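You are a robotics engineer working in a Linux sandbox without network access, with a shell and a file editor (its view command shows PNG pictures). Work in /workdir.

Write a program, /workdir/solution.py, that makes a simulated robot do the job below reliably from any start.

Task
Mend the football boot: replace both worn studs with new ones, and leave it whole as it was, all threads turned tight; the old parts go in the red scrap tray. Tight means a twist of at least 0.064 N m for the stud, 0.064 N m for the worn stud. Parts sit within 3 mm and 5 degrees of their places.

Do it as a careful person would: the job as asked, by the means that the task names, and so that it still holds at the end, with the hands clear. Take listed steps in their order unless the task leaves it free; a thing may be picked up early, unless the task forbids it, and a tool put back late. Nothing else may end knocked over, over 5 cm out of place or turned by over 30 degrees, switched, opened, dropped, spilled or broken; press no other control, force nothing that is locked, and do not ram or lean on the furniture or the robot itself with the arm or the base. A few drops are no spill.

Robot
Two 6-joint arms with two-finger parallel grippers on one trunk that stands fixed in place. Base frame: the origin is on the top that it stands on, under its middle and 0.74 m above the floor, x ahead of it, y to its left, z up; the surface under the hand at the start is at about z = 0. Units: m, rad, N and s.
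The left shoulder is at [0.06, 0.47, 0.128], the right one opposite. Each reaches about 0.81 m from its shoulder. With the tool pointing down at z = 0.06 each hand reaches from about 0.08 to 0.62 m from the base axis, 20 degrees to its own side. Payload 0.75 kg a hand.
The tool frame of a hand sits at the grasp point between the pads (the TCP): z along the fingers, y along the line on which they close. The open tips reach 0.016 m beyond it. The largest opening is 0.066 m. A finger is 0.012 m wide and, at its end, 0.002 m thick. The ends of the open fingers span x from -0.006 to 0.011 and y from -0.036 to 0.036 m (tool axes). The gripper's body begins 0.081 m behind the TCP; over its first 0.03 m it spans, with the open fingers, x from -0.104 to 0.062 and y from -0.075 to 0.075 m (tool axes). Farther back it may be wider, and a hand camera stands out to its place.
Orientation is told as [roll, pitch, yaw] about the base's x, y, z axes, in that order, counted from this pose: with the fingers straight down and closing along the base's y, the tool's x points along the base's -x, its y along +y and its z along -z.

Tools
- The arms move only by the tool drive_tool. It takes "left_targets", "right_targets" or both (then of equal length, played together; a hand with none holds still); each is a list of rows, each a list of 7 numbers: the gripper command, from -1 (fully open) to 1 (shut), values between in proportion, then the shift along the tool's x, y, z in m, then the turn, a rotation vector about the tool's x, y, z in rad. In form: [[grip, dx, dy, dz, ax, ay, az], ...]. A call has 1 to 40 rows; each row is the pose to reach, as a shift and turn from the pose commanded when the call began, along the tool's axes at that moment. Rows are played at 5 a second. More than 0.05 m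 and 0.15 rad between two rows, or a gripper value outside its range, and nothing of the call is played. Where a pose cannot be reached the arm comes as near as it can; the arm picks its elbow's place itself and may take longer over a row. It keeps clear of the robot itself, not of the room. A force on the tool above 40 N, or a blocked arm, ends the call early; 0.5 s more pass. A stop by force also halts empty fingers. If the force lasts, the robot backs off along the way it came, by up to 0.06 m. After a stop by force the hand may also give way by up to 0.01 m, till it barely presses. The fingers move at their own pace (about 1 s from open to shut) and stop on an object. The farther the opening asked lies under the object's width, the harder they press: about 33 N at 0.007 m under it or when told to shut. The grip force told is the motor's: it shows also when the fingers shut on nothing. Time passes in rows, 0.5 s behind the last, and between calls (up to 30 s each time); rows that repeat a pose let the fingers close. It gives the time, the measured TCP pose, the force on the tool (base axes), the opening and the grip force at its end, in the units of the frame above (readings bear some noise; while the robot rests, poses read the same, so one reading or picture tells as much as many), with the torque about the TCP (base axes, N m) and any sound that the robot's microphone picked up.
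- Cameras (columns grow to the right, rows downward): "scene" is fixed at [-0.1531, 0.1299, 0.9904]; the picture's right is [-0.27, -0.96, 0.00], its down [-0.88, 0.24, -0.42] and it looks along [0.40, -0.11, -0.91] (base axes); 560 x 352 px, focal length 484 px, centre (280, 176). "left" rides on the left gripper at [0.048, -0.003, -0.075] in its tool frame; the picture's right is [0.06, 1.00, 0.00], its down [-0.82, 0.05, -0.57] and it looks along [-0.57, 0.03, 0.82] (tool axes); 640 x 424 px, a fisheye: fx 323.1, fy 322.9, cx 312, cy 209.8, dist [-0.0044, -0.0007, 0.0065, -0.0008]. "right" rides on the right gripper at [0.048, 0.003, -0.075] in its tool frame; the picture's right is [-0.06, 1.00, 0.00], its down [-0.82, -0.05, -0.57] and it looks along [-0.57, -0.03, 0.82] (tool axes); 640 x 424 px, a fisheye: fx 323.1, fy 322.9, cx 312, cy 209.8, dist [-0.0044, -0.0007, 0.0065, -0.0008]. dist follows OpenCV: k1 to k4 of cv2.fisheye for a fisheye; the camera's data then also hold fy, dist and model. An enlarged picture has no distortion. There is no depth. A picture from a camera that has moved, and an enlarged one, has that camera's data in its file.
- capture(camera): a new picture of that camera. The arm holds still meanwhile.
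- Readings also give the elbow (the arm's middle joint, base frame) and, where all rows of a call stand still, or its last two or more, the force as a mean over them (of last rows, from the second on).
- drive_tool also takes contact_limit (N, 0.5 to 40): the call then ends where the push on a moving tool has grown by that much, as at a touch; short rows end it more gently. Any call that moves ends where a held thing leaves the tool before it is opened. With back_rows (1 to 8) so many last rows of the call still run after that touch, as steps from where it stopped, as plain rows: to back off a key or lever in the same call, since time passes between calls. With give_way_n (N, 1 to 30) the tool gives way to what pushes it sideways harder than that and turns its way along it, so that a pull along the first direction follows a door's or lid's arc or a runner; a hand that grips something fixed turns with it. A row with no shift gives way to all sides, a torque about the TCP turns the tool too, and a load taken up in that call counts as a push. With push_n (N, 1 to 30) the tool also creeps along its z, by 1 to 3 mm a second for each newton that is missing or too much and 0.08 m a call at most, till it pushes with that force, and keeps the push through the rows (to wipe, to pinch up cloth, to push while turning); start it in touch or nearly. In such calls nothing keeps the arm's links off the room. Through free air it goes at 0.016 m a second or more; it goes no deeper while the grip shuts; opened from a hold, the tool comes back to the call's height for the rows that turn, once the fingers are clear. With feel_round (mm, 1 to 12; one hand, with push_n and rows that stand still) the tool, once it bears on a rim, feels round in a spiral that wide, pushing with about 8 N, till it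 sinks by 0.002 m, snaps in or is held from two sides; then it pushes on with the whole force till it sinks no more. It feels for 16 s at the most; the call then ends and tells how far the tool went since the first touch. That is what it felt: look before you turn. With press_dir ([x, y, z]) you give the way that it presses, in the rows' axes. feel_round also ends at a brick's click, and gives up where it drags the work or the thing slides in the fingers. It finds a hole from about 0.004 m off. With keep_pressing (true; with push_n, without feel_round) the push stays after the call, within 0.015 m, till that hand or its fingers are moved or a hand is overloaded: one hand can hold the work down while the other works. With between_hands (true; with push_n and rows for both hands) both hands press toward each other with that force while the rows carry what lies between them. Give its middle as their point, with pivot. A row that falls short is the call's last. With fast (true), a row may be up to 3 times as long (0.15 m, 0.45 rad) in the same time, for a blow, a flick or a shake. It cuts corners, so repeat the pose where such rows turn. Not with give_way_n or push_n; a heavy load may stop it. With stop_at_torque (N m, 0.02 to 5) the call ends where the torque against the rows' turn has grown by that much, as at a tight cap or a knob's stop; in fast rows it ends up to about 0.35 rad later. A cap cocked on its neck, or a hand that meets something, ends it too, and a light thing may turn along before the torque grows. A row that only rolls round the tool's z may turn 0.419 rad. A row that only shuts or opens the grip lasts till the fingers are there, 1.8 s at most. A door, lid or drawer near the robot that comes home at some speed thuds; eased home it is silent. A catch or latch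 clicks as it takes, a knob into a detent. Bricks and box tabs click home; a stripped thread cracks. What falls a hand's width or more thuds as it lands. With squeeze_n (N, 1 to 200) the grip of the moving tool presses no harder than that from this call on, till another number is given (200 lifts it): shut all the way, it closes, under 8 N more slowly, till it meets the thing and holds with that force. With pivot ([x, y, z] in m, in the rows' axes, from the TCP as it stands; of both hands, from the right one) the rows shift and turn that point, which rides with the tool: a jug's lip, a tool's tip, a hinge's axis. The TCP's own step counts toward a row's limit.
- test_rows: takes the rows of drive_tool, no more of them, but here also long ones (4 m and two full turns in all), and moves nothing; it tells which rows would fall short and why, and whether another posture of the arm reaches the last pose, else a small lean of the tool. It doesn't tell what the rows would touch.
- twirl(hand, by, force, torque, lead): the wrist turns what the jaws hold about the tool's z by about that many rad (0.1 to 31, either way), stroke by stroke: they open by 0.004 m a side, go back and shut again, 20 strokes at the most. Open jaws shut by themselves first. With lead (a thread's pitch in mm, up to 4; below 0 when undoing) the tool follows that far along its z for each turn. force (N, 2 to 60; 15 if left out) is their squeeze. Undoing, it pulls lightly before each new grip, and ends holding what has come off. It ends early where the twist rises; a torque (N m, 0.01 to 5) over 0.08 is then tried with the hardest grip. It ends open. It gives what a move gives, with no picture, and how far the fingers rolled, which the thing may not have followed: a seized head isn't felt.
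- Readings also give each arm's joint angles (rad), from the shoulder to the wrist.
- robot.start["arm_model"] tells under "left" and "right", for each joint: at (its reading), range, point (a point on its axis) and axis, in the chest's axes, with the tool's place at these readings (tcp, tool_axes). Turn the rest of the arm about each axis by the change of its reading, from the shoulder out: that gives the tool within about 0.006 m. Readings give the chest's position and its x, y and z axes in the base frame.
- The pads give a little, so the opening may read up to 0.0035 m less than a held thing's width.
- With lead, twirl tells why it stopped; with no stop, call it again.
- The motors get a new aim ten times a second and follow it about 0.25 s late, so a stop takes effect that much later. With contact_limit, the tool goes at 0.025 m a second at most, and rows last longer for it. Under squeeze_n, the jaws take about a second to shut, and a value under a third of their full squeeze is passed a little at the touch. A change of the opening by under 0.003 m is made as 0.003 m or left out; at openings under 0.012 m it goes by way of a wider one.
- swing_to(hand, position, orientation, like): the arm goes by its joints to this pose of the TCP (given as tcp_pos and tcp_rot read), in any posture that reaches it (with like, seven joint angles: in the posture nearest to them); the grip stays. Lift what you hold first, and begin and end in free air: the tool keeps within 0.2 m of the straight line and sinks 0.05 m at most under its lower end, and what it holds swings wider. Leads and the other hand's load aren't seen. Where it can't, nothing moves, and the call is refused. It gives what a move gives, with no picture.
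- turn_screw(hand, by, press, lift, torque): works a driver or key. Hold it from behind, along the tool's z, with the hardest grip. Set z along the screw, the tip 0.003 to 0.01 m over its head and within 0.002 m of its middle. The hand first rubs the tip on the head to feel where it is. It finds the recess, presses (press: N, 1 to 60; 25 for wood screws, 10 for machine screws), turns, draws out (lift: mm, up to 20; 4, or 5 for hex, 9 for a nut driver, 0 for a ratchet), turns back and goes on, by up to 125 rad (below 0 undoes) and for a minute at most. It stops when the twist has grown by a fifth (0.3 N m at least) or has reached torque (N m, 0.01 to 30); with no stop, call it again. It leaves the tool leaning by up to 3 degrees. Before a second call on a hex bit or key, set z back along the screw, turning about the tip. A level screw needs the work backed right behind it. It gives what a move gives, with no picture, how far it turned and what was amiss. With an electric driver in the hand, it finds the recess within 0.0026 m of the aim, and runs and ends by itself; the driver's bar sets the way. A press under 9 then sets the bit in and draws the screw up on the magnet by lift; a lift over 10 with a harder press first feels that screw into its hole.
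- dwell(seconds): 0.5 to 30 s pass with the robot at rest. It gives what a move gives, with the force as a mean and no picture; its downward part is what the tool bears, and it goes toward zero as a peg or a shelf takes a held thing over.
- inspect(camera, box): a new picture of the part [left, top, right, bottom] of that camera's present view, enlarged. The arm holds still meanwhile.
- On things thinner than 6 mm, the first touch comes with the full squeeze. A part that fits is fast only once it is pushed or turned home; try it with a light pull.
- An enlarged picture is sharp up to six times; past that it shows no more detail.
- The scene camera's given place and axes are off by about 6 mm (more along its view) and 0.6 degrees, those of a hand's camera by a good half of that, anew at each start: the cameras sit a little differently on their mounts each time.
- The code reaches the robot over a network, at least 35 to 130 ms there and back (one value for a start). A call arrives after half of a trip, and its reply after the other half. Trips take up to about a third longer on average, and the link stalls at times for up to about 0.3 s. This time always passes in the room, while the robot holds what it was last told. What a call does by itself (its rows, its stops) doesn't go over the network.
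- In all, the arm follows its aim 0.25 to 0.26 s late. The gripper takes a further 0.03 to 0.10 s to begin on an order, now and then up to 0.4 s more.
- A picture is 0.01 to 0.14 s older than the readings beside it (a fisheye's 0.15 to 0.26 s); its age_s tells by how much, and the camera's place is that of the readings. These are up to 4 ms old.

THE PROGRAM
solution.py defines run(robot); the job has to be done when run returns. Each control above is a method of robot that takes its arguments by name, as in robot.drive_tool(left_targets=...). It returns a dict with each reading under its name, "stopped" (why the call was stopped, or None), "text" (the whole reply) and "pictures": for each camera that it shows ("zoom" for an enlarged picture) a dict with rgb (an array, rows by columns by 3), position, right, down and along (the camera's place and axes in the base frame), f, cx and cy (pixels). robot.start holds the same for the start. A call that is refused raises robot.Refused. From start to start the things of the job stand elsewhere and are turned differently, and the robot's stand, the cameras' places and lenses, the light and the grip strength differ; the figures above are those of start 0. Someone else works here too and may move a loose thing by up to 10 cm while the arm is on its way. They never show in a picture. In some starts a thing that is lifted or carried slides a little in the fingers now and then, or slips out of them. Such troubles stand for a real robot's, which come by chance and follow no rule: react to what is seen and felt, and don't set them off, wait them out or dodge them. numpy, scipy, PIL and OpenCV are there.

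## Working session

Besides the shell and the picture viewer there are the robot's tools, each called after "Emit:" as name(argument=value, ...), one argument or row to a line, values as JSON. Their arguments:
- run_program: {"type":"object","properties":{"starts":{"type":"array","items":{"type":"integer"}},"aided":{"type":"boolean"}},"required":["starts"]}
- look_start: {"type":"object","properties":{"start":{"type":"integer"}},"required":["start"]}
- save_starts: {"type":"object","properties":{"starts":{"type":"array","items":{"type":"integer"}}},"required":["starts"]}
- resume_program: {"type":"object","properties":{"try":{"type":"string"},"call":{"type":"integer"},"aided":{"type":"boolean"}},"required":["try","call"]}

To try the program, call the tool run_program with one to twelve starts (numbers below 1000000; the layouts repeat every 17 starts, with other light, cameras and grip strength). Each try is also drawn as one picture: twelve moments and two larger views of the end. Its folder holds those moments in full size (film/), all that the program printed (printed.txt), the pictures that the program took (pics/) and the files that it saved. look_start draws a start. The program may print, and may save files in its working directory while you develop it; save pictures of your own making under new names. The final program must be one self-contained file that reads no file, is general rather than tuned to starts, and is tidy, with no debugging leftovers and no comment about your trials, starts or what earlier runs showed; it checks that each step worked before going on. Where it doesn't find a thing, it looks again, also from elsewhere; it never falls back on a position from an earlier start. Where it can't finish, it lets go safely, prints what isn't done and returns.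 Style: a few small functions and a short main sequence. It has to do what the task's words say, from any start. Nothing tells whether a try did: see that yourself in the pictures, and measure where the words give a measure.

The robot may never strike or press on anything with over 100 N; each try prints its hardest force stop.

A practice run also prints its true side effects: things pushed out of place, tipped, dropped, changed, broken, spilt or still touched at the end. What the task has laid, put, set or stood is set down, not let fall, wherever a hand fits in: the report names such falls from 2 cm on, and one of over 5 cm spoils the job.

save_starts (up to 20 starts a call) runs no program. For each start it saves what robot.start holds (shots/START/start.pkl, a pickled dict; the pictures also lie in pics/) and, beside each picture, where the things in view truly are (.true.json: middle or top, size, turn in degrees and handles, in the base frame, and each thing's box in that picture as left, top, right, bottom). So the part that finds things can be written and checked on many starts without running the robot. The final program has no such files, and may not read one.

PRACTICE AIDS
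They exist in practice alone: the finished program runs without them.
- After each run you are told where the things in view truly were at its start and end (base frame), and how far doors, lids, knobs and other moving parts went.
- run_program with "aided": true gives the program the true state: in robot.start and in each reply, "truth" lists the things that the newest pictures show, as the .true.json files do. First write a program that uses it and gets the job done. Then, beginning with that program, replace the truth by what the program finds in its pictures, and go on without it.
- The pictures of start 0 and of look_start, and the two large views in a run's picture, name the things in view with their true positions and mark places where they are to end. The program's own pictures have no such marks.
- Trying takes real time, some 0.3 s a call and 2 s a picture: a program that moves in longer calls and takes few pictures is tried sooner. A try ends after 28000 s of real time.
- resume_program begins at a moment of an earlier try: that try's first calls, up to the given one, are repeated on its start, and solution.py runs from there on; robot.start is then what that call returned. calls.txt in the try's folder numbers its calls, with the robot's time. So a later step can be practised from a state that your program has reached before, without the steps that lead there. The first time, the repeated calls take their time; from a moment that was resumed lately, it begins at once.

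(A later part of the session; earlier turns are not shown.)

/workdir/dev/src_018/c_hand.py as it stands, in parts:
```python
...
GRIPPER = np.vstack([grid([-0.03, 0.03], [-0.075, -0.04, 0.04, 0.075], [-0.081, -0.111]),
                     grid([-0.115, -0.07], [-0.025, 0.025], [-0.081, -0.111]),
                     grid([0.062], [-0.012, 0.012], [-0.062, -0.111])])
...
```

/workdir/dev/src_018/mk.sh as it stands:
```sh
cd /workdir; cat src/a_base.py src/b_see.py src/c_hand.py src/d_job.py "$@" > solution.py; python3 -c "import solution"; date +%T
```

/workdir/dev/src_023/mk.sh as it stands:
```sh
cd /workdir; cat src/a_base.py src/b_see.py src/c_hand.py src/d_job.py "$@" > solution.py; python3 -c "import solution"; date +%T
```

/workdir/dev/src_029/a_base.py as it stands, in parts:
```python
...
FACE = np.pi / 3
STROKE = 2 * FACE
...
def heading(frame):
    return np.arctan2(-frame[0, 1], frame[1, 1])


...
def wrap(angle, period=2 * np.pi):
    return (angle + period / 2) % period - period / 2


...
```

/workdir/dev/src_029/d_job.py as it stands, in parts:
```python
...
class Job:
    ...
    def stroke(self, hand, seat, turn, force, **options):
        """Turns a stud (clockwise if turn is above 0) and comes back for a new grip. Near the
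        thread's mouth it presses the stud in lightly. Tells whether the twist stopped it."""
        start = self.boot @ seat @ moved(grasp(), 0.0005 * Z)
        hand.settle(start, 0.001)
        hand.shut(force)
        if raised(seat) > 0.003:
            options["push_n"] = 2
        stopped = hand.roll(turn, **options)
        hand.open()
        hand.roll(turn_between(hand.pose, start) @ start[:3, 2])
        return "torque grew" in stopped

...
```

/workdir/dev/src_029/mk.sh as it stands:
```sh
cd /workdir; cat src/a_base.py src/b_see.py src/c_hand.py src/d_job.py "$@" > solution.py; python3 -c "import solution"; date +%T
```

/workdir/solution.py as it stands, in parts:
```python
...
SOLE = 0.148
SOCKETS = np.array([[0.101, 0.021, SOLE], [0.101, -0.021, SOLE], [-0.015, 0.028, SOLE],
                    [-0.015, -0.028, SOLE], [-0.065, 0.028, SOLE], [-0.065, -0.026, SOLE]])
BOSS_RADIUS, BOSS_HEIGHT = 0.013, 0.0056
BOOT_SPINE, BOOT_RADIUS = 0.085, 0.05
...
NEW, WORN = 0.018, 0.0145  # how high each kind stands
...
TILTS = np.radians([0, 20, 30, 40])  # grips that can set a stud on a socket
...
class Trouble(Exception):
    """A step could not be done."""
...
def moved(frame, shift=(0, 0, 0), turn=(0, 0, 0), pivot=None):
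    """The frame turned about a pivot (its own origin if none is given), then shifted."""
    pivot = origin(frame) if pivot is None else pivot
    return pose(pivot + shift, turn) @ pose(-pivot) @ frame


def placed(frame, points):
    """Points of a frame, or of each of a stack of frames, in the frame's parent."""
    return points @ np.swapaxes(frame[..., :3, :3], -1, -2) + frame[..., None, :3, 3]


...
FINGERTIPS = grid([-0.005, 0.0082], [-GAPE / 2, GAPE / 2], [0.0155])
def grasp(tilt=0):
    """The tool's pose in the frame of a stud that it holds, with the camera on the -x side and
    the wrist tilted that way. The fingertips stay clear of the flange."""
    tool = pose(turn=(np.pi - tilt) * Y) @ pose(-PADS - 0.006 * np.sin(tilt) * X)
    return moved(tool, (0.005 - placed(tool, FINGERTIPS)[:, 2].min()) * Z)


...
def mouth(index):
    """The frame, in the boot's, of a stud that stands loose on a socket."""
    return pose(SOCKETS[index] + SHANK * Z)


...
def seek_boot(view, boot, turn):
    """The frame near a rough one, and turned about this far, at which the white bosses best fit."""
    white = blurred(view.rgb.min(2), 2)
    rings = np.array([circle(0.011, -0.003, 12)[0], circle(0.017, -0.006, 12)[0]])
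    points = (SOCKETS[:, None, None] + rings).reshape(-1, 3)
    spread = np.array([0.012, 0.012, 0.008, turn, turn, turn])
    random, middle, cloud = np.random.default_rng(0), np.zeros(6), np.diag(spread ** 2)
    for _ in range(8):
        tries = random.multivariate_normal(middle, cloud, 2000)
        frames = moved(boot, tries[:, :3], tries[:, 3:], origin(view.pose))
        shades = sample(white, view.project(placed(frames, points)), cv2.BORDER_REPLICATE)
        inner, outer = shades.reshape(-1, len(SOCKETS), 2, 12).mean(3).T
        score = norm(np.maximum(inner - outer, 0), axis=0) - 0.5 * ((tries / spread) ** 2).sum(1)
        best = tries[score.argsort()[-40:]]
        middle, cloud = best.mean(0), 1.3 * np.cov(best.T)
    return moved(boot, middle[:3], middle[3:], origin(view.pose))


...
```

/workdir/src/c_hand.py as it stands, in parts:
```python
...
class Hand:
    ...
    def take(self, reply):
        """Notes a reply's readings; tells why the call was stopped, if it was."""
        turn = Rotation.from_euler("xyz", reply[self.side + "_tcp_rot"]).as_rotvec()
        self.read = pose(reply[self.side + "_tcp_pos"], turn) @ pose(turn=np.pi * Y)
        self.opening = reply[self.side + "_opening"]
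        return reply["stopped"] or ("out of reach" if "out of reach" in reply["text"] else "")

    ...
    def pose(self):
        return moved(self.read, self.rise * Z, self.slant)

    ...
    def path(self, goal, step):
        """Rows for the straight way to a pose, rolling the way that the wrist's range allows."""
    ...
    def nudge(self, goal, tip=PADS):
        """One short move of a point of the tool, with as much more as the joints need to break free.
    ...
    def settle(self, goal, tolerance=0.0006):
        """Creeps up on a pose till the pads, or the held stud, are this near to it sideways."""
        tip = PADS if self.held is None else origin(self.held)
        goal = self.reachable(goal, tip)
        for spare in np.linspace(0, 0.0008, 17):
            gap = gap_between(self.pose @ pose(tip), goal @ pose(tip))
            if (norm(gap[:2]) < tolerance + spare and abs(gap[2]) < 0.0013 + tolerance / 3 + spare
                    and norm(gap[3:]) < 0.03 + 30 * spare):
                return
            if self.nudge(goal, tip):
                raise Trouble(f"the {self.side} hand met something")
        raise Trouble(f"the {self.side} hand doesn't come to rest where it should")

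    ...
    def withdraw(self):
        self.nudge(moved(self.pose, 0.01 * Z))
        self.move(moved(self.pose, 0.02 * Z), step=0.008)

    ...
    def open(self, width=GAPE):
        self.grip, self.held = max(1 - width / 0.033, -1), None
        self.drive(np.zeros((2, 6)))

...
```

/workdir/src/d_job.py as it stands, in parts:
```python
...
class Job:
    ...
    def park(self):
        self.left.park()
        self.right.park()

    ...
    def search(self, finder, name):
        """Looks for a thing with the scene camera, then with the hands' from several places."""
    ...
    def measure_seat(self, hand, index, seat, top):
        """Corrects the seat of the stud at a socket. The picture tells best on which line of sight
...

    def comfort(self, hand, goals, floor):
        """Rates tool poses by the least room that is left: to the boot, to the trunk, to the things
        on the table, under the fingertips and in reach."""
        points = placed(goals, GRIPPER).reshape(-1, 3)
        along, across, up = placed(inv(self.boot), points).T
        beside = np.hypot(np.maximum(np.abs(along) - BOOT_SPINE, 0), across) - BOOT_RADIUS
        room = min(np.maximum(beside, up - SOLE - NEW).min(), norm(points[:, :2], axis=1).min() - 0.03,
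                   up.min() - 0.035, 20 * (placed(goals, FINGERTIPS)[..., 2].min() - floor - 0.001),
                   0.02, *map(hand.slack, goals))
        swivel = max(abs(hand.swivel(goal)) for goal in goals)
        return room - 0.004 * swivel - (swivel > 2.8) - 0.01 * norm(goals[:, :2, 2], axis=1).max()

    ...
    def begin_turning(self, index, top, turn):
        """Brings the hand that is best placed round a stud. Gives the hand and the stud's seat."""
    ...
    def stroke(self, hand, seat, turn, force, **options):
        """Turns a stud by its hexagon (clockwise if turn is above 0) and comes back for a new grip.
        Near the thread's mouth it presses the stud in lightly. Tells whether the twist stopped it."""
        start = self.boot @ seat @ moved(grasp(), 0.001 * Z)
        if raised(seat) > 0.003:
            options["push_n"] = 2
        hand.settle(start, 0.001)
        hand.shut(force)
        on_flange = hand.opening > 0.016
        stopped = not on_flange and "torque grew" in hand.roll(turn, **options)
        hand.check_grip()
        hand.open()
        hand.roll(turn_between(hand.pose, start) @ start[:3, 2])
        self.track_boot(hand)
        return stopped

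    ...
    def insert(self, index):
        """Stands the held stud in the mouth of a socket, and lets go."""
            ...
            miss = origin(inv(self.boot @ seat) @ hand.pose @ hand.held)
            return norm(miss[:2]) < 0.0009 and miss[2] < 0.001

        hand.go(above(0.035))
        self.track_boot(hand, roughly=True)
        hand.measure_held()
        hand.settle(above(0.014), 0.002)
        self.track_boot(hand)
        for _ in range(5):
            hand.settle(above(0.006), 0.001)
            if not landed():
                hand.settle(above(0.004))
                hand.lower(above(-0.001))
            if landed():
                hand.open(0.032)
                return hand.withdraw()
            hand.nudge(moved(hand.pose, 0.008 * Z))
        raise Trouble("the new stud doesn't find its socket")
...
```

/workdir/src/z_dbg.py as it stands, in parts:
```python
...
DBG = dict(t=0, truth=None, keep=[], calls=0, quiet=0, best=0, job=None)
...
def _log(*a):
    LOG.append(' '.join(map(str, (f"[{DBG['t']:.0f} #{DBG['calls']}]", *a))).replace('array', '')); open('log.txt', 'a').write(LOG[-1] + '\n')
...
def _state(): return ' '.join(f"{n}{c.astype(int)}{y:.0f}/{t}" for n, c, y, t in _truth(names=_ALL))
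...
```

```bash
cd /workdir && awk '/begin tighten/{c++} c==1' runs/033_start50/log.txt | awk '/done tighten/{exit} {print}' | grep -E "level|stroke|!!|\?\?|seated" | sed -e 's/slant.*rise/ rise/' -e 's/twist[^F]*//' | cut -c1-150 | sed -n 5,62p; python - <<'E'
import re,glob,numpy as np
F=[]
for f in glob.glob('/workdir/runs/0[23][39]_start*/log.txt'):
    for l in open(f):
        if 'settle' in l:
            m=re.search(r'F\[([^\]]*)\]',l); F.append(np.linalg.norm(eval(m.group(1))))
print(len(F),np.percentile(F,[50,90,99,99.9,100]))
E
```

```text
[794 #562]    seated h4.7 off[0. 0.] spin-120.1 q0.89 raw [-0.1  0.1  0.2] ax[-0.1  0.1] yaw0.0 [('s', ([394., -49., 159.]), -65.0, 0)]
[800 #567]    level r n192 b4  rise-4.0 -> [371.3  51.6] -67.8 | tool in it [100.3 -21.1 190.6] ax[ 0.5 -0.8] yaw-120.0
[804 #571]    level r n169 b4  rise-4.4 -> [371.7  52. ] -68.2 | tool in it [101.6 -21.2 176.3] ax[ 0.2 -0.5] yaw-119.7
[814 #579]    level r n159 b4  rise-3.9 -> [371.4  51.4] -68.7 | tool in it [100.7 -20.2 169.8] ax[ 0.1 -0.1] yaw-119.6
[814 #579]    stroke 8 calls f12 op12.4/12.4 F[5.1, 6.5, 2.8]/[2.3, 3.7, 1.0] end err [-0.7 -0.6  3.3] 
[827 #589]    level r n164 b4  rise-3.9 -> [371.2  51.2] -68.9 | tool in it [ 99.  -20.3 172.9] ax[-0.3  0. ] yaw-120.3
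[827 #589]    stroke 10 calls f12 op12.4/12.4 F[-0.3, -1.5, -0.6]/[3.4, 2.8, -0.3] end err [ 0.1 -2.1  0. ] 
[839 #598]    level r n163 b4  rise-3.7 -> [370.8  50.9] -69.1 | tool in it [ 99.2 -20.8 172.2] ax[ 0.1 -0.1] yaw-120.3
[839 #598]    stroke 9 calls f12 op12.2/12.2 F[-2.3, -3.0, -0.1]/[-0.1, 1.3, 0.1] end err [ 0.5 -1.7  0.4] 
[840 #600]    seated h4.2 off[0. 0.] spin-119.3 q0.90 raw [-0.1  0.1  0.1] ax[-0.2 -0. ] yaw-0.0 [('s', ([392., -50., 158.]), -65.0, 0)]
[855 #610]    level r n172 b4  rise-4.0 -> [370.6  50.9] -69.0 | tool in it [ 99.8 -19.6 177.5] ax[-0.4  0.3] yaw-119.6
[855 #610]    stroke 10 calls f12 op12.4/12.4 F[-1.2, -1.6, -0.6]/[5.5, 6.0, 1.7] end err [-0.9 -1.6 -4.8] 
[864 #617]    level r n161 b4  rise-3.9 -> [370.4  50. ] -69.5 | tool in it [ 99.9 -20.2 169.2] ax[ 0.5 -0.2] yaw-119.1
[864 #617]    stroke 7 calls f12 op12.4/12.4 F[1.1, 0.1, 0.6]/[6.1, 6.6, 1.5] end err [-0.3 -1.3  3.2] 
[875 #625]    level r n164 b4  rise-4.0 -> [370.4  50.2] -69.5 | tool in it [100.2 -19.3 172.8] ax[-0.3 -0.2] yaw-119.6
[875 #625]    stroke 8 calls f12 op12.4/12.4 F[0.6, 1.3, 2.3]/[0.0, 0.6, 0.1] end err [-1.3 -1.3 -0.7] 
[876 #627]    seated h3.2 off[0. 0.] spin-118.6 q0.90 raw [-0.1 -0.   0.1] ax[-0.1 -0. ] yaw-0.0 [('s', ([390., -51., 157.]), -65.0, 0)]
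[893 #638]    level r n172 b4  rise-3.8 -> [370.1  49.3] -69.7 | tool in it [100.  -20.6 174. ] ax[0.4 0.1] yaw-118.6
[893 #638]    stroke 11 calls f12 op12.4/12.4 F[-1.8, -2.0, 0.1]/[3.5, 3.5, 0.9] end err [-0.1 -1.1 -2.3] 
[906 #648]    level r n164 b4  rise-4.1 -> [369.9  49.6] -69.8 | tool in it [100.3 -19.6 170.7] ax[ 0.2 -0.2] yaw-118.8
[906 #648]    stroke 10 calls f12 op12.4/12.4 F[0.5, 0.5, 3.0]/[0.2, -0.4, -0.4] end err [-1.1 -1.2  0.8] 
[916 #656]    level r n153 b4  rise-4.0 -> [370.   49.1] -70.1 | tool in it [102.5 -20.  165.9] ax[ 0.7 -1.1] yaw-118.5
[916 #656]    stroke 8 calls f12 op12.4/12.4 F[-0.4, 0.3, -0.1]/[2.7, 4.8, 1.3] end err [-1.4  1.   5.2] 
[918 #658]    seated h2.3 off[0. 0.] spin-117.4 q0.89 raw [-0.1  0.   0.1] ax[-0.1  0. ] yaw0.0 [('s', ([389., -53., 156.]), -64.0, 0)]
[931 #666]    level r n170 b4  rise-3.9 -> [369.7  48.7] -70.0 | tool in it [102.1 -19.6 175.2] ax[ 0.4 -0.4] yaw-117.8
[931 #666]    stroke 8 calls f12 op12.4/12.4 F[-0.5, -0.5, 1.0]/[2.5, 3.6, 0.1] end err [-1.7  0.5 -4.4] 
[942 #674]    level r n174 b4  rise-3.7 -> [369.5  48.3] -70.2 | tool in it [100.8 -20.9 174. ] ax[ 0.7 -0.7] yaw-117.5
[942 #674]    stroke 8 calls f12 op12.4/12.4 F[1.8, 4.0, 3.4]/[3.2, 3.5, 1.4] end err [-0.1 -0.3 -3.4] 
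[954 #683]    level r n155 b3  rise-3.6 -> [369.3  48. ] -70.6 | tool in it [100.3 -20.  166.2] ax[ 0.8 -1.3] yaw-117.3
[954 #683]    stroke 9 calls f12 op12.4/12.4 F[4.2, 4.8, 1.7]/[4.3, 5.6, 0.5] end err [-0.7 -1.   4.1] 
[955 #685]    seated h1.6 off[0. 0.] spin-115.9 q0.92 raw [-0.1  0.1  0.2] ax[-0.1  0. ] yaw-0.0 [('s', ([387., -54., 156.]), -63.0, 0)]
[970 #694]    level r n173 b4  rise-4.2 -> [369.   47.3] -71.0 | tool in it [100.8 -19.5 171.2] ax[-0.3  0.5] yaw-115.6
[970 #694]    stroke 9 calls f12 op12.4/12.4 F[1.1, 1.8, -0.4]/[2.9, 4.5, -0.7] end err [-1.3 -0.7 -1. ] 
[984 #705]    level r n174 b4  rise-4.0 -> [368.1  46.4] -71.4 | tool in it [ 99.6 -21.1 169.4] ax[0.1 0.2] yaw-116.0
[984 #705]    stroke 11 calls f12 op12.4/12.4 F[1.2, 2.1, 2.0]/[7.1, 6.9, 0.0] end err [ 0.5 -1.3  0.5] 
[994 #712]    level r n179 b4  rise-4.1 -> [366.9  44.5] -72.2 | tool in it [101.  -18.3 173.1] ax[-0.1 -0.3] yaw-115.5
[994 #712]    stroke 7 calls f12 op12.4/12.6 F[-0.6, 0.5, -0.8]/[0.9, 0.2, 1.1] end err [-2.6 -0.8 -3.4] 
[995 #714]    seated h1.0 off[0. 0.] spin-113.9 q0.87 raw [ 0.1 -0.1 -0.2] ax[-0.   0.1] yaw-0.0 [('s', ([382., -58., 155.]), -63.0, 0)]
[1015 #728]    level r n186 b4  rise-3.8 -> [366.1  42.9] -73.0 | tool in it [100.9 -18.6 172.9] ax[ 0.6 -0.7] yaw-113.4
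[1015 #728]    stroke 14 calls f12 op12.4/12.4 F[-1.7, 1.3, -1.0]/[2.1, 3.3, 0.6] end err [-2.2 -0.8 -3.4] 
[1025 #735]    level r n196 b4  rise-4.2 -> [365.4  41.4] -73.7 | tool in it [ 99.5 -19.3 174.2] ax[-0.5  0.3] yaw-113.4
[1025 #735]    stroke 7 calls f12 op12.4/12.6 F[3.7, 3.8, -0.2]/[3.2, 2.7, -0.4] end err [-1.2 -1.9 -5. ] 
[1033 #740]    !! drive_tool stopped in row 6 (right hand): the torque grew by the amount asked; the commanded pose is  []
[1037 #744]    level r n169 b4  rise-4.0 -> [364.6  40.5] -74.5 | tool in it [ 98.5 -18.3 165.9] ax[-0.2  0.1] yaw-113.1
[1037 #744]    stroke 9 calls f12 op12.2/12.6 F[4.0, 4.8, 0.3]/[-0.9, -0.9, 1.6] end err [-2.  -3.1  3.1] STOP
[1038 #746]    seated h0.1 off[0. 0.] spin-136.7 q0.90 raw [ 0. -0. -0.] ax[-0.2 -0. ] yaw0.0 [('s', ([376., -62., 154.]), -27.0, 0)]
[1046 #750]    !! drive_tool stopped in row 3 (right hand): the torque grew by the amount asked; the commanded pose is  []
[1050 #754]    level r n116 b3  rise-3.8 -> [364.2  40.5] -74.6 | tool in it [100.  -20.5 173.5] ax[-0.3  0.1] yaw-136.7
[1050 #754]    stroke 8 calls f25 op12.1/12.1 F[3.6, 4.6, 0.6]/[-0.9, -0.7, 0.6] end err [-0.2 -1.1 -4.9] STOP
[1051 #756]    seated h0.3 off[0. 0.] spin-136.8 q0.83 raw [0.  0.1 0. ] ax[-0.1  0.1] yaw0.0 [('s', ([376., -63., 154.]), -28.0, 0)]
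1147 [ 2.40831892  5.25585386  7.35286929 10.91585621 20.731136  ]
```

```bash
cd /workdir && grep -c "op17" runs/033_start{16,33,50,67}/log.txt; python - <<'E'
p='src/c_hand.py'; s=open(p).read()
old='''        self.opening = reply[self.side + "_opening"]
'''
new='''        self.opening, self.force = reply[self.side + "_opening"], norm(reply[self.side + "_force"])
'''
assert old in s; s=s.replace(old,new)
old='''            if self.nudge(goal, tip):
                raise Trouble(f"the {self.side} hand met something")'''
new='''            if self.nudge(goal, tip) or self.force > 15:
                raise Trouble(f"the {self.side} hand met something")'''
assert old in s; s=s.replace(old,new); open(p,'w').write(s)
p='src/d_job.py'; s=open(p).read()
s=s.replace("moved(grasp(), 0.001 * Z)","moved(grasp(), 0.0005 * Z)")
old=s[s.index('    def comfort(self'):s.index('        swivel = max(')]
new='''    def comfort(self, hand, goals, floor):
        """Rates tool poses by the least room that is left: to the boot, to the trunk, to the things
        on the table, round the fingertips and in reach."""
        points, tips = (placed(goals, part).reshape(-1, 3) for part in (GRIPPER, FINGERTIPS))
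        along, across, up = placed(inv(self.boot), points).T
        beside = np.hypot(np.maximum(np.abs(along) - BOOT_SPINE, 0), across) - BOOT_RADIUS
        between = norm(placed(inv(self.boot), tips)[:, None] - SOCKETS, axis=2).min() - BOSS_RADIUS
        room = min(np.maximum(beside, up - SOLE - NEW).min(), norm(points[:, :2], axis=1).min() - 0.03,
                   up.min() - 0.035, 20 * min(between, tips[:, 2].min() - floor - 0.001),
                   0.02, *map(hand.slack, goals))
'''
s=s.replace(old,new)
s=s.replace("        for _ in range(5):\n            try:","        for _ in range(8):\n            try:")
open(p,'w').write(s)
E
grep -n "range(8)" src/d_job.py; sh src/mk.sh; python - <<'E'
import sys; sys.path.insert(0,'/workdir')
from solution import *
for t in TILTS:
    tips=placed(mouth(0)@grasp(t),FINGERTIPS); print(np.degrees(t), (norm(tips[:,None]-SOCKETS,axis=2).min()-BOSS_RADIUS)*20)
tips=placed(pose(SOCKETS[0])@grasp(),FINGERTIPS); print((norm(tips[:,None]-SOCKETS,axis=2).min()-BOSS_RADIUS)*20)
E
```

```text
runs/033_start16/log.txt:0
runs/033_start33/log.txt:0
runs/033_start50/log.txt:0
runs/033_start67/log.txt:0
365:        for _ in range(8):
21:51:23
0.0 0.0983294573433782
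20.0 0.09521238673560406
29.999999999999996 0.08771636234223082
40.0 0.08442504089720584
0.053687742827162356
```

```bash
cd /workdir && cat > dev/x9.py <<'E'
_job_run = _run
def _run(robot):
    _job_run(robot); job = DBG['job']
    if job.boot[0, 3] > 0.28: return
    _log('@@ job ended', _state())
    for index, name in ((0, 'original'), (1, 'new heel'), (2, 'new fore')):
        h, seat = job.begin_turning(index, NEW, -STROKE); out = []
        for limit in (0.03, 0.05, 0.064, 0.08, 0.1, 0.13):
            stopped = job.stroke(h, seat, -0.6, 25, rate=0.04, stop_at_torque=limit)
            before, seat = seat, job.measure_seat(h, index, seat, NEW)
            turned = np.degrees(wrap(heading(seat) - heading(before), FACE))
            out.append(f"{limit}:{'held' if stopped else 'GAVE'}{turned:+.0f}")
            if not stopped: break
        h.withdraw(); print(name, *out)
    job.park()
E
sh src/mk.sh src/z_dbg.py dev/x9.py
```

```text
21:51:39
```

Emit:
run_program(
  starts=[16,33,50,67,84,4,10,11,12,13],
  aided=true,
)

```text
start 16: the program ran to its end; ended at 1597 s after 1145 calls; force stops 0; side effects: none; picture: runs/034_start16/film.png
truly, at the start (base frame, m): football boot middle [0.371, 0.052, 0.074], turned -65.0 degrees; stud middle [0.288, -0.186, 0.037], turned -76.0 degrees; stud middle [0.432, -0.031, 0.154], turned -65.0 degrees; stud middle [0.339, 0.054, 0.154], turned -65.0 degrees; stud middle [0.3, -0.235, 0.037], turned -76.0 degrees; stud middle [0.32, 0.1, 0.154], turned -65.0 degrees; stud middle [0.369, 0.123, 0.154], turned -65.0 degrees; worn stud middle [0.394, -0.048, 0.152], turned -65.0 degrees; worn stud middle [0.39, 0.077, 0.152], turned -65.0 degrees; red scrap tray top [0.315, 0.336, 0.004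], turned -110.0 degrees; stud block middle [0.294, -0.211, 0.015], turned -76.0 degrees; red scrap tray middle [0.315, 0.336, 0.013], turned -110.0 degrees
truly, at the end (base frame, m): football boot middle [0.372, 0.052, 0.074], turned -65.0 degrees; stud middle [0.396, -0.048, 0.154], turned -69.0 degrees; stud middle [0.434, -0.03, 0.154], turned -65.0 degrees; stud middle [0.34, 0.054, 0.154], turned -65.0 degrees; stud middle [0.391, 0.078, 0.154], turned -80.0 degrees; stud middle [0.32, 0.1, 0.154], turned -65.0 degrees; stud middle [0.369, 0.123, 0.154], turned -65.0 degrees; worn stud middle [0.312, 0.322, 0.013], turned -134.0 degrees; worn stud middle [0.324, 0.356, 0.013], turned -133.0 degrees; red scrap tray top [0.315, 0.336, 0.004], turned -110.0 degrees; red scrap tray middle [0.315, 0.336, 0.013], turned -110.0 degrees; stud block middle [0.294, -0.21, 0.015], turned -76.0 degrees
real 2035 s

start 33: the program ran to its end; ended at 1477 s after 1072 calls; force stops 0; side effects: none; picture: runs/034_start33/film.png
truly, at the start (base frame, m): football boot middle [0.371, 0.052, 0.074], turned -65.0 degrees; stud middle [0.288, -0.186, 0.037], turned -76.0 degrees; stud middle [0.432, -0.031, 0.154], turned -65.0 degrees; stud middle [0.339, 0.054, 0.154], turned -65.0 degrees; stud middle [0.3, -0.235, 0.037], turned -76.0 degrees; stud middle [0.32, 0.1, 0.154], turned -65.0 degrees; stud middle [0.369, 0.123, 0.154], turned -65.0 degrees; worn stud middle [0.394, -0.048, 0.152], turned -65.0 degrees; worn stud middle [0.39, 0.078, 0.152], turned -65.0 degrees; red scrap tray top [0.315, 0.336, 0.004], turned -110.0 degrees; stud block middle [0.294, -0.21, 0.015], turned -76.0 degrees; red scrap tray middle [0.315, 0.336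, 0.013], turned -110.0 degrees
truly, at the end (base frame, m): football boot middle [0.372, 0.053, 0.074], turned -64.0 degrees; stud middle [0.398, -0.047, 0.154], turned -20.0 degrees; stud middle [0.436, -0.028, 0.154], turned -64.0 degrees; stud middle [0.341, 0.054, 0.154], turned -64.0 degrees; stud middle [0.391, 0.079, 0.154], turned -96.0 degrees; stud middle [0.32, 0.1, 0.154], turned -64.0 degrees; stud middle [0.369, 0.124, 0.154], turned -64.0 degrees; worn stud middle [0.309, 0.321, 0.013], turned -12.0 degrees; worn stud middle [0.324, 0.358, 0.013], turned 97.0 degrees; red scrap tray top [0.315, 0.336, 0.004], turned -110.0 degrees; red scrap tray middle [0.315, 0.336, 0.013], turned -110.0 degrees; stud block middle [0.294, -0.211, 0.015], turned -76.0 degrees
real 1887 s

start 50: the program ran to its end; ended at 1512 s after 1101 calls; force stops 0; side effects: none; picture: runs/034_start50/film.png
truly, at the start (base frame, m): football boot middle [0.371, 0.052, 0.074], turned -65.0 degrees; stud middle [0.288, -0.186, 0.037], turned -76.0 degrees; stud middle [0.432, -0.031, 0.154], turned -65.0 degrees; stud middle [0.339, 0.054, 0.154], turned -65.0 degrees; stud middle [0.3, -0.235, 0.037], turned -76.0 degrees; stud middle [0.32, 0.1, 0.154], turned -65.0 degrees; stud middle [0.369, 0.123, 0.154], turned -65.0 degrees; worn stud middle [0.394, -0.048, 0.152], turned -65.0 degrees; worn stud middle [0.39, 0.077, 0.152], turned -65.0 degrees; red scrap tray top [0.315, 0.336, 0.004], turned -110.0 degrees; stud block middle [0.294, -0.211, 0.015], turned -76.0 degrees; red scrap tray middle [0.315, 0.336, 0.013], turned -110.0 degrees
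truly, at the end (base frame, m): football boot middle [0.369, 0.049, 0.074], turned -66.0 degrees; stud middle [0.39, -0.051, 0.154], turned -38.0 degrees; stud middle [0.429, -0.035, 0.154], turned -66.0 degrees; stud middle [0.337, 0.052, 0.154], turned -66.0 degrees; stud middle [0.389, 0.074, 0.154], turned -97.0 degrees; stud middle [0.319, 0.099, 0.154], turned -66.0 degrees; stud middle [0.369, 0.12, 0.154], turned -66.0 degrees; worn stud middle [0.31, 0.325, 0.013], turned -144.0 degrees; worn stud middle [0.326, 0.353, 0.013], turned -134.0 degrees; red scrap tray top [0.315, 0.336, 0.004], turned -110.0 degrees; red scrap tray middle [0.315, 0.336, 0.013], turned -110.0 degrees; stud block middle [0.292, -0.211, 0.015], turned -77.0 degrees
real 1949 s
[242 #184] ?? TROUBLE ('the right hand has no hold on the stud',) f[371  52  74]-65/0 s[ 2

start 67: the program ran to its end; ended at 1508 s after 1131 calls; force stops 0; side effects: none; picture: runs/034_start67/film.png
truly, at the start (base frame, m): football boot middle [0.371, 0.052, 0.074], turned -65.0 degrees; stud middle [0.288, -0.186, 0.037], turned -76.0 degrees; stud middle [0.432, -0.031, 0.154], turned -65.0 degrees; stud middle [0.339, 0.054, 0.154], turned -65.0 degrees; stud middle [0.3, -0.235, 0.037], turned -76.0 degrees; stud middle [0.32, 0.1, 0.154], turned -65.0 degrees; stud middle [0.369, 0.123, 0.154], turned -65.0 degrees; worn stud middle [0.394, -0.048, 0.152], turned -65.0 degrees; worn stud middle [0.39, 0.078, 0.152], turned -65.0 degrees; red scrap tray top [0.315, 0.336, 0.004], turned -110.0 degrees; stud block middle [0.294, -0.21, 0.015], turned -76.0 degrees; red scrap tray middle [0.315, 0.336, 0.013], turned -110.0 degrees
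truly, at the end (base frame, m): football boot middle [0.372, 0.053, 0.074], turned -64.0 degrees; stud middle [0.391, 0.078, 0.154], turned -81.0 degrees; stud middle [0.434, -0.029, 0.154], turned -64.0 degrees; stud middle [0.34, 0.054, 0.154], turned -64.0 degrees; stud middle [0.396, -0.047, 0.154], turned -21.0 degrees; stud middle [0.32, 0.1, 0.154], turned -64.0 degrees; stud middle [0.369, 0.123, 0.154], turned -64.0 degrees; worn stud middle [0.309, 0.324, 0.013], turned -144.0 degrees; worn stud middle [0.322, 0.356, 0.013], turned -134.0 degrees; red scrap tray top [0.315, 0.336, 0.004], turned -110.0 degrees; red scrap tray middle [0.315, 0.336, 0.013], turned -110.0 degrees; stud block middle [0.293, -0.211, 0.015], turned -76.0 degrees
real 1936 s
[722 #549] ?? TROUBLE ('the right hand has no hold on the stud',) f[371  52  74]-65/0 s[ 2

start 84: the program ran to its end; ended at 1578 s after 1142 calls; force stops 0; side effects: none; picture: runs/034_start84/film.png
truly, at the start (base frame, m): football boot middle [0.371, 0.052, 0.074], turned -65.0 degrees; stud middle [0.288, -0.186, 0.037], turned -76.0 degrees; stud middle [0.432, -0.031, 0.154], turned -65.0 degrees; stud middle [0.339, 0.054, 0.154], turned -65.0 degrees; stud middle [0.3, -0.235, 0.037], turned -76.0 degrees; stud middle [0.32, 0.1, 0.154], turned -65.0 degrees; stud middle [0.369, 0.123, 0.154], turned -65.0 degrees; worn stud middle [0.394, -0.048, 0.152], turned -65.0 degrees; worn stud middle [0.39, 0.077, 0.152], turned -65.0 degrees; red scrap tray top [0.315, 0.336, 0.004], turned -110.0 degrees; stud block middle [0.294, -0.211, 0.015], turned -76.0 degrees; red scrap tray middle [0.315, 0.336, 0.013], turned -110.0 degrees
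truly, at the end (base frame, m): football boot middle [0.363, 0.04, 0.074], turned -71.0 degrees; stud middle [0.376, -0.063, 0.154], turned -84.0 degrees; stud middle [0.416, -0.049, 0.154], turned -71.0 degrees; stud middle [0.332, 0.045, 0.154], turned -71.0 degrees; stud middle [0.384, 0.063, 0.154], turned -108.0 degrees; stud middle [0.317, 0.093, 0.154], turned -71.0 degrees; stud middle [0.368, 0.11, 0.154], turned -71.0 degrees; worn stud middle [0.31, 0.326, 0.013], turned -28.0 degrees; worn stud middle [0.323, 0.357, 0.013], turned -134.0 degrees; red scrap tray top [0.315, 0.336, 0.004], turned -110.0 degrees; red scrap tray middle [0.315, 0.336, 0.013], turned -110.0 degrees; stud block middle [0.293, -0.211, 0.015], turned -76.0 degrees
real 2051 s

start 4: the program ran to its end; ended at 1853 s after 1271 calls; force stops 0; side effects: none; picture: runs/034_start4/film.png
truly, at the start (base frame, m): football boot middle [0.189, -0.016, 0.074], turned -127.0 degrees; stud middle [0.097, -0.222, 0.037], turned -98.0 degrees; stud middle [0.146, -0.109, 0.154], turned -127.0 degrees; stud middle [0.176, 0.013, 0.154], turned -127.0 degrees; stud middle [0.09, -0.272, 0.037], turned -98.0 degrees; stud middle [0.207, 0.052, 0.154], turned -127.0 degrees; stud middle [0.251, 0.02, 0.154], turned -127.0 degrees; worn stud middle [0.112, -0.084, 0.152], turned -127.0 degrees; worn stud middle [0.221, -0.02, 0.152], turned -127.0 degrees; red scrap tray top [0.107, 0.267, 0.004], turned -71.0 degrees; stud block middle [0.093, -0.247, 0.015], turned -98.0 degrees; red scrap tray middle [0.107, 0.267, 0.013], turned -71.0 degrees
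truly, at the end (base frame, m): football boot middle [0.19, -0.018, 0.074], turned -127.0 degrees; stud middle [0.112, -0.087, 0.154], turned 44.0 degrees; stud middle [0.146, -0.112, 0.154], turned -87.0 degrees; stud middle [0.176, 0.01, 0.154], turned -127.0 degrees; stud middle [0.221, -0.023, 0.154], turned -20.0 degrees; stud middle [0.208, 0.049, 0.154], turned -127.0 degrees; stud middle [0.251, 0.017, 0.154], turned -127.0 degrees; worn stud middle [0.117, 0.255, 0.013], turned 105.0 degrees; worn stud middle [0.103, 0.285, 0.013], turned 115.0 degrees; red scrap tray top [0.107, 0.267, 0.004], turned -71.0 degrees; red scrap tray middle [0.107, 0.267, 0.013], turned -71.0 degrees; stud block middle [0.093, -0.249, 0.015], turned -98.0 degrees
original 0.03:held+1 0.05:held+2 0.064:held-0 0.08:held+2 0.1:held+1 0.13:GAVE-26
new heel 0.03:held+1 0.05:held+1 0.064:held+1 0.08:held+1 0.1:held+2 0.13:GAVE-27
new fore 0.03:held+1 0.05:held+1 0.064:held+1 0.08:held+1 0.1:held+1 0.13:GAVE-28
real 2396 s

start 10: the program ran to its end; ended at 1722 s after 1204 calls; force stops 0; side effects: none; picture: runs/034_start10/film.png
truly, at the start (base frame, m): football boot middle [0.202, 0.068, 0.074], turned -69.0 degrees; stud middle [0.261, -0.181, 0.037], turned -105.0 degrees; stud middle [0.257, -0.019, 0.154], turned -69.0 degrees; stud middle [0.171, 0.073, 0.154], turned -69.0 degrees; stud middle [0.248, -0.23, 0.037], turned -105.0 degrees; stud middle [0.155, 0.12, 0.154], turned -69.0 degrees; stud middle [0.205, 0.139, 0.154], turned -69.0 degrees; worn stud middle [0.218, -0.033, 0.152], turned -69.0 degrees; worn stud middle [0.223, 0.092, 0.152], turned -69.0 degrees; red scrap tray top [0.29, 0.316, 0.004], turned -83.0 degrees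; red scrap tray middle [0.29, 0.316, 0.013], turned -83.0 degrees; stud block middle [0.254, -0.205, 0.015], turned -105.0 degrees
truly, at the end (base frame, m): football boot middle [0.202, 0.069, 0.074], turned -69.0 degrees; stud middle [0.218, -0.033, 0.154], turned 44.0 degrees; stud middle [0.258, -0.018, 0.154], turned -29.0 degrees; stud middle [0.171, 0.073, 0.154], turned -69.0 degrees; stud middle [0.223, 0.093, 0.154], turned -31.0 degrees; stud middle [0.155, 0.12, 0.154], turned -69.0 degrees; stud middle [0.205, 0.139, 0.154], turned -69.0 degrees; worn stud middle [0.304, 0.292, 0.013], turned 91.0 degrees; worn stud middle [0.299, 0.332, 0.013], turned -141.0 degrees; red scrap tray top [0.29, 0.316, 0.004], turned -83.0 degrees; red scrap tray middle [0.29, 0.316, 0.013], turned -83.0 degrees; stud block middle [0.254, -0.208, 0.015], turned -105.0 degrees
original 0.03:held+1 0.05:held+1 0.064:held+1 0.08:held+1 0.1:held+2 0.13:GAVE-26
new heel 0.03:held+1 0.05:held+1 0.064:held+1 0.08:held+2 0.1:held+2 0.13:GAVE-27
new fore 0.03:held+1 0.05:held+1 0.064:held+1 0.08:held+2 0.1:held+2 0.13:GAVE-26
real 2238 s

start 11: the program ran to its end; ended at 1669 s after 1162 calls; force stops 0; side effects: none; picture: runs/034_start11/film.png
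truly, at the start (base frame, m): football boot middle [0.236, -0.015, 0.074], turned -90.0 degrees; stud middle [0.104, -0.156, 0.037], turned -86.0 degrees; stud middle [0.258, -0.116, 0.154], turned -90.0 degrees; stud middle [0.208, 0.0, 0.154], turned -90.0 degrees; stud middle [0.107, -0.206, 0.037], turned -86.0 degrees; stud middle [0.209, 0.05, 0.154], turned -90.0 degrees; stud middle [0.263, 0.05, 0.154], turned -90.0 degrees; worn stud middle [0.216, -0.116, 0.152], turned -90.0 degrees; worn stud middle [0.264, 0.0, 0.152], turned -90.0 degrees; red scrap tray top [0.1, 0.224, 0.004], turned -92.0 degrees; stud block middle [0.106, -0.181, 0.015], turned -86.0 degrees; red scrap tray middle [0.1, 0.224, 0.013], turned -92.0 degrees
truly, at the end (base frame, m): football boot middle [0.236, -0.015, 0.074], turned -90.0 degrees; stud middle [0.215, -0.116, 0.154], turned -40.0 degrees; stud middle [0.257, -0.116, 0.154], turned -52.0 degrees; stud middle [0.208, 0.0, 0.154], turned -90.0 degrees; stud middle [0.277, -0.514, 0.008], turned -134.0 degrees; stud middle [0.209, 0.05, 0.154], turned -90.0 degrees; stud middle [0.263, 0.05, 0.154], turned -90.0 degrees; worn stud middle [0.108, 0.21, 0.013], turned 144.0 degrees; worn stud middle [0.101, 0.237, 0.013], turned 96.0 degrees; red scrap tray top [0.1, 0.224, 0.004], turned -92.0 degrees; stud block middle [0.105, -0.182, 0.015], turned -87.0 degrees; red scrap tray middle [0.1, 0.224, 0.013], turned -92.0 degrees
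Not done: screwing a new stud in tight (the stud doesn't show clearly)
Not done: leaving the boot whole (not every socket holds a good stud)
original 0.03:held+1 0.05:held+1 0.064:held+1 0.08:held+1 0.1:held+2 0.13:GAVE-27
new heel 0.03:held+0 0.05:held+1 0.064:held+1 0.08:held+1 0.1:held+2 0.13:GAVE-28
job.begin_turning(index, NEW, -STROKE); out = []
              ~~~~~~~~~~~~~~~~~^^^^^^^^^^^^^^^^^^^^^
  File "solution.py", line 917, in begin_turning
    raise Trouble("the stud isn't in its socket")
<run_path>.Trouble: the stud isn't in its socket

real 2278 s
[1233 #857] ?? TROUBLE ("the stud doesn't show clearly",) f[236 -15  74]-90/0 s[ 215 -116 
[1262 #872] ?? TROUBLE ("the stud doesn't show clearly",) f[236 -15  74]-90/0 s[ 215 -116 
[1284 #884] ?? TROUBLE ("the stud doesn't show clearly",) f[236 -15  74]-90/0 s[ 215 -116 
[1305 #896] ?? TROUBLE ("the stud doesn't show clearly",) f[236 -15  74]-90/0 s[ 215 -116

start 12: the program ran to its end; ended at 1691 s after 1244 calls; force stops 0; side effects: none; picture: runs/034_start12/film.png
truly, at the start (base frame, m): football boot middle [0.148, 0.069, 0.074], turned -96.0 degrees; stud middle [0.235, -0.184, 0.037], turned -94.0 degrees; stud middle [0.159, -0.033, 0.154], turned -96.0 degrees; stud middle [0.122, 0.087, 0.154], turned -96.0 degrees; stud middle [0.232, -0.234, 0.037], turned -94.0 degrees; stud middle [0.129, 0.137, 0.154], turned -96.0 degrees; stud middle [0.183, 0.131, 0.154], turned -96.0 degrees; worn stud middle [0.117, -0.029, 0.152], turned -96.0 degrees; worn stud middle [0.178, 0.081, 0.152], turned -96.0 degrees; red scrap tray top [0.19, 0.335, 0.004], turned -111.0 degrees; red scrap tray middle [0.19, 0.335, 0.013], turned -111.0 degrees; stud block middle [0.234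, -0.209, 0.015], turned -94.0 degrees
truly, at the end (base frame, m): football boot middle [0.148, 0.07, 0.074], turned -96.0 degrees; stud middle [0.177, 0.082, 0.154], turned -16.0 degrees; stud middle [0.158, -0.033, 0.154], turned -58.0 degrees; stud middle [0.122, 0.088, 0.154], turned -96.0 degrees; stud middle [0.116, -0.028, 0.154], turned -17.0 degrees; stud middle [0.129, 0.137, 0.154], turned -96.0 degrees; stud middle [0.183, 0.132, 0.154], turned -96.0 degrees; worn stud middle [0.177, 0.318, 0.013], turned -41.0 degrees; worn stud middle [0.193, 0.35, 0.013], turned 165.0 degrees; red scrap tray top [0.19, 0.335, 0.004], turned -111.0 degrees; red scrap tray middle [0.19, 0.335, 0.013], turned -111.0 degrees; stud block middle [0.233, -0.21, 0.015], turned -93.0 degrees
original 0.03:held+2 0.05:held+1 0.064:held+1 0.08:held+1 0.1:held+1 0.13:GAVE-28
new heel 0.03:held+0 0.05:held+1 0.064:held+1 0.08:held+1 0.1:held+2 0.13:GAVE-29
new fore 0.03:held+1 0.05:held+1 0.064:held+1 0.08:held+1 0.1:held+1 0.13:GAVE-28
real 2267 s

start 13: the program ran to its end; ended at 1747 s after 1243 calls; force stops 0; side effects: none; picture: runs/034_start13/film.png
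truly, at the start (base frame, m): football boot middle [0.242, 0.011, 0.074], turned -107.0 degrees; stud middle [0.125, -0.214, 0.037], turned -76.0 degrees; stud middle [0.232, -0.092, 0.154], turned -107.0 degrees; stud middle [0.219, 0.033, 0.154], turned -107.0 degrees; stud middle [0.137, -0.263, 0.037], turned -76.0 degrees; stud middle [0.236, 0.081, 0.154], turned -107.0 degrees; stud middle [0.288, 0.065, 0.154], turned -107.0 degrees; worn stud middle [0.192, -0.079, 0.152], turned -107.0 degrees; worn stud middle [0.273, 0.017, 0.152], turned -107.0 degrees; red scrap tray top [0.109, 0.282, 0.004], turned -108.0 degrees; stud block middle [0.131, -0.239, 0.015], turned -76.0 degrees; red scrap tray middle [0.109, 0.282, 0.013], turned -108.0 degrees
truly, at the end (base frame, m): football boot middle [0.242, 0.011, 0.074], turned -107.0 degrees; stud middle [0.192, -0.08, 0.154], turned -23.0 degrees; stud middle [0.232, -0.092, 0.154], turned -68.0 degrees; stud middle [0.219, 0.033, 0.154], turned -107.0 degrees; stud middle [0.273, 0.017, 0.154], turned 31.0 degrees; stud middle [0.236, 0.08, 0.154], turned -107.0 degrees; stud middle [0.288, 0.065, 0.154], turned -107.0 degrees; worn stud middle [0.106, 0.271, 0.013], turned 97.0 degrees; worn stud middle [0.12, 0.299, 0.013], turned 96.0 degrees; red scrap tray top [0.109, 0.282, 0.004], turned -108.0 degrees; red scrap tray middle [0.109, 0.282, 0.013], turned -108.0 degrees; stud block middle [0.13, -0.241, 0.015], turned -76.0 degrees
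original 0.03:held+1 0.05:held+1 0.064:held+1 0.08:held+1 0.1:held+2 0.13:GAVE-27
new heel 0.03:held+1 0.05:held+1 0.064:held+1 0.08:held+2 0.1:held+2 0.13:GAVE-26
new fore 0.03:held+0 0.05:held+1 0.064:held+1 0.08:held+1 0.1:held+2 0.13:GAVE-30
real 2315 s
```

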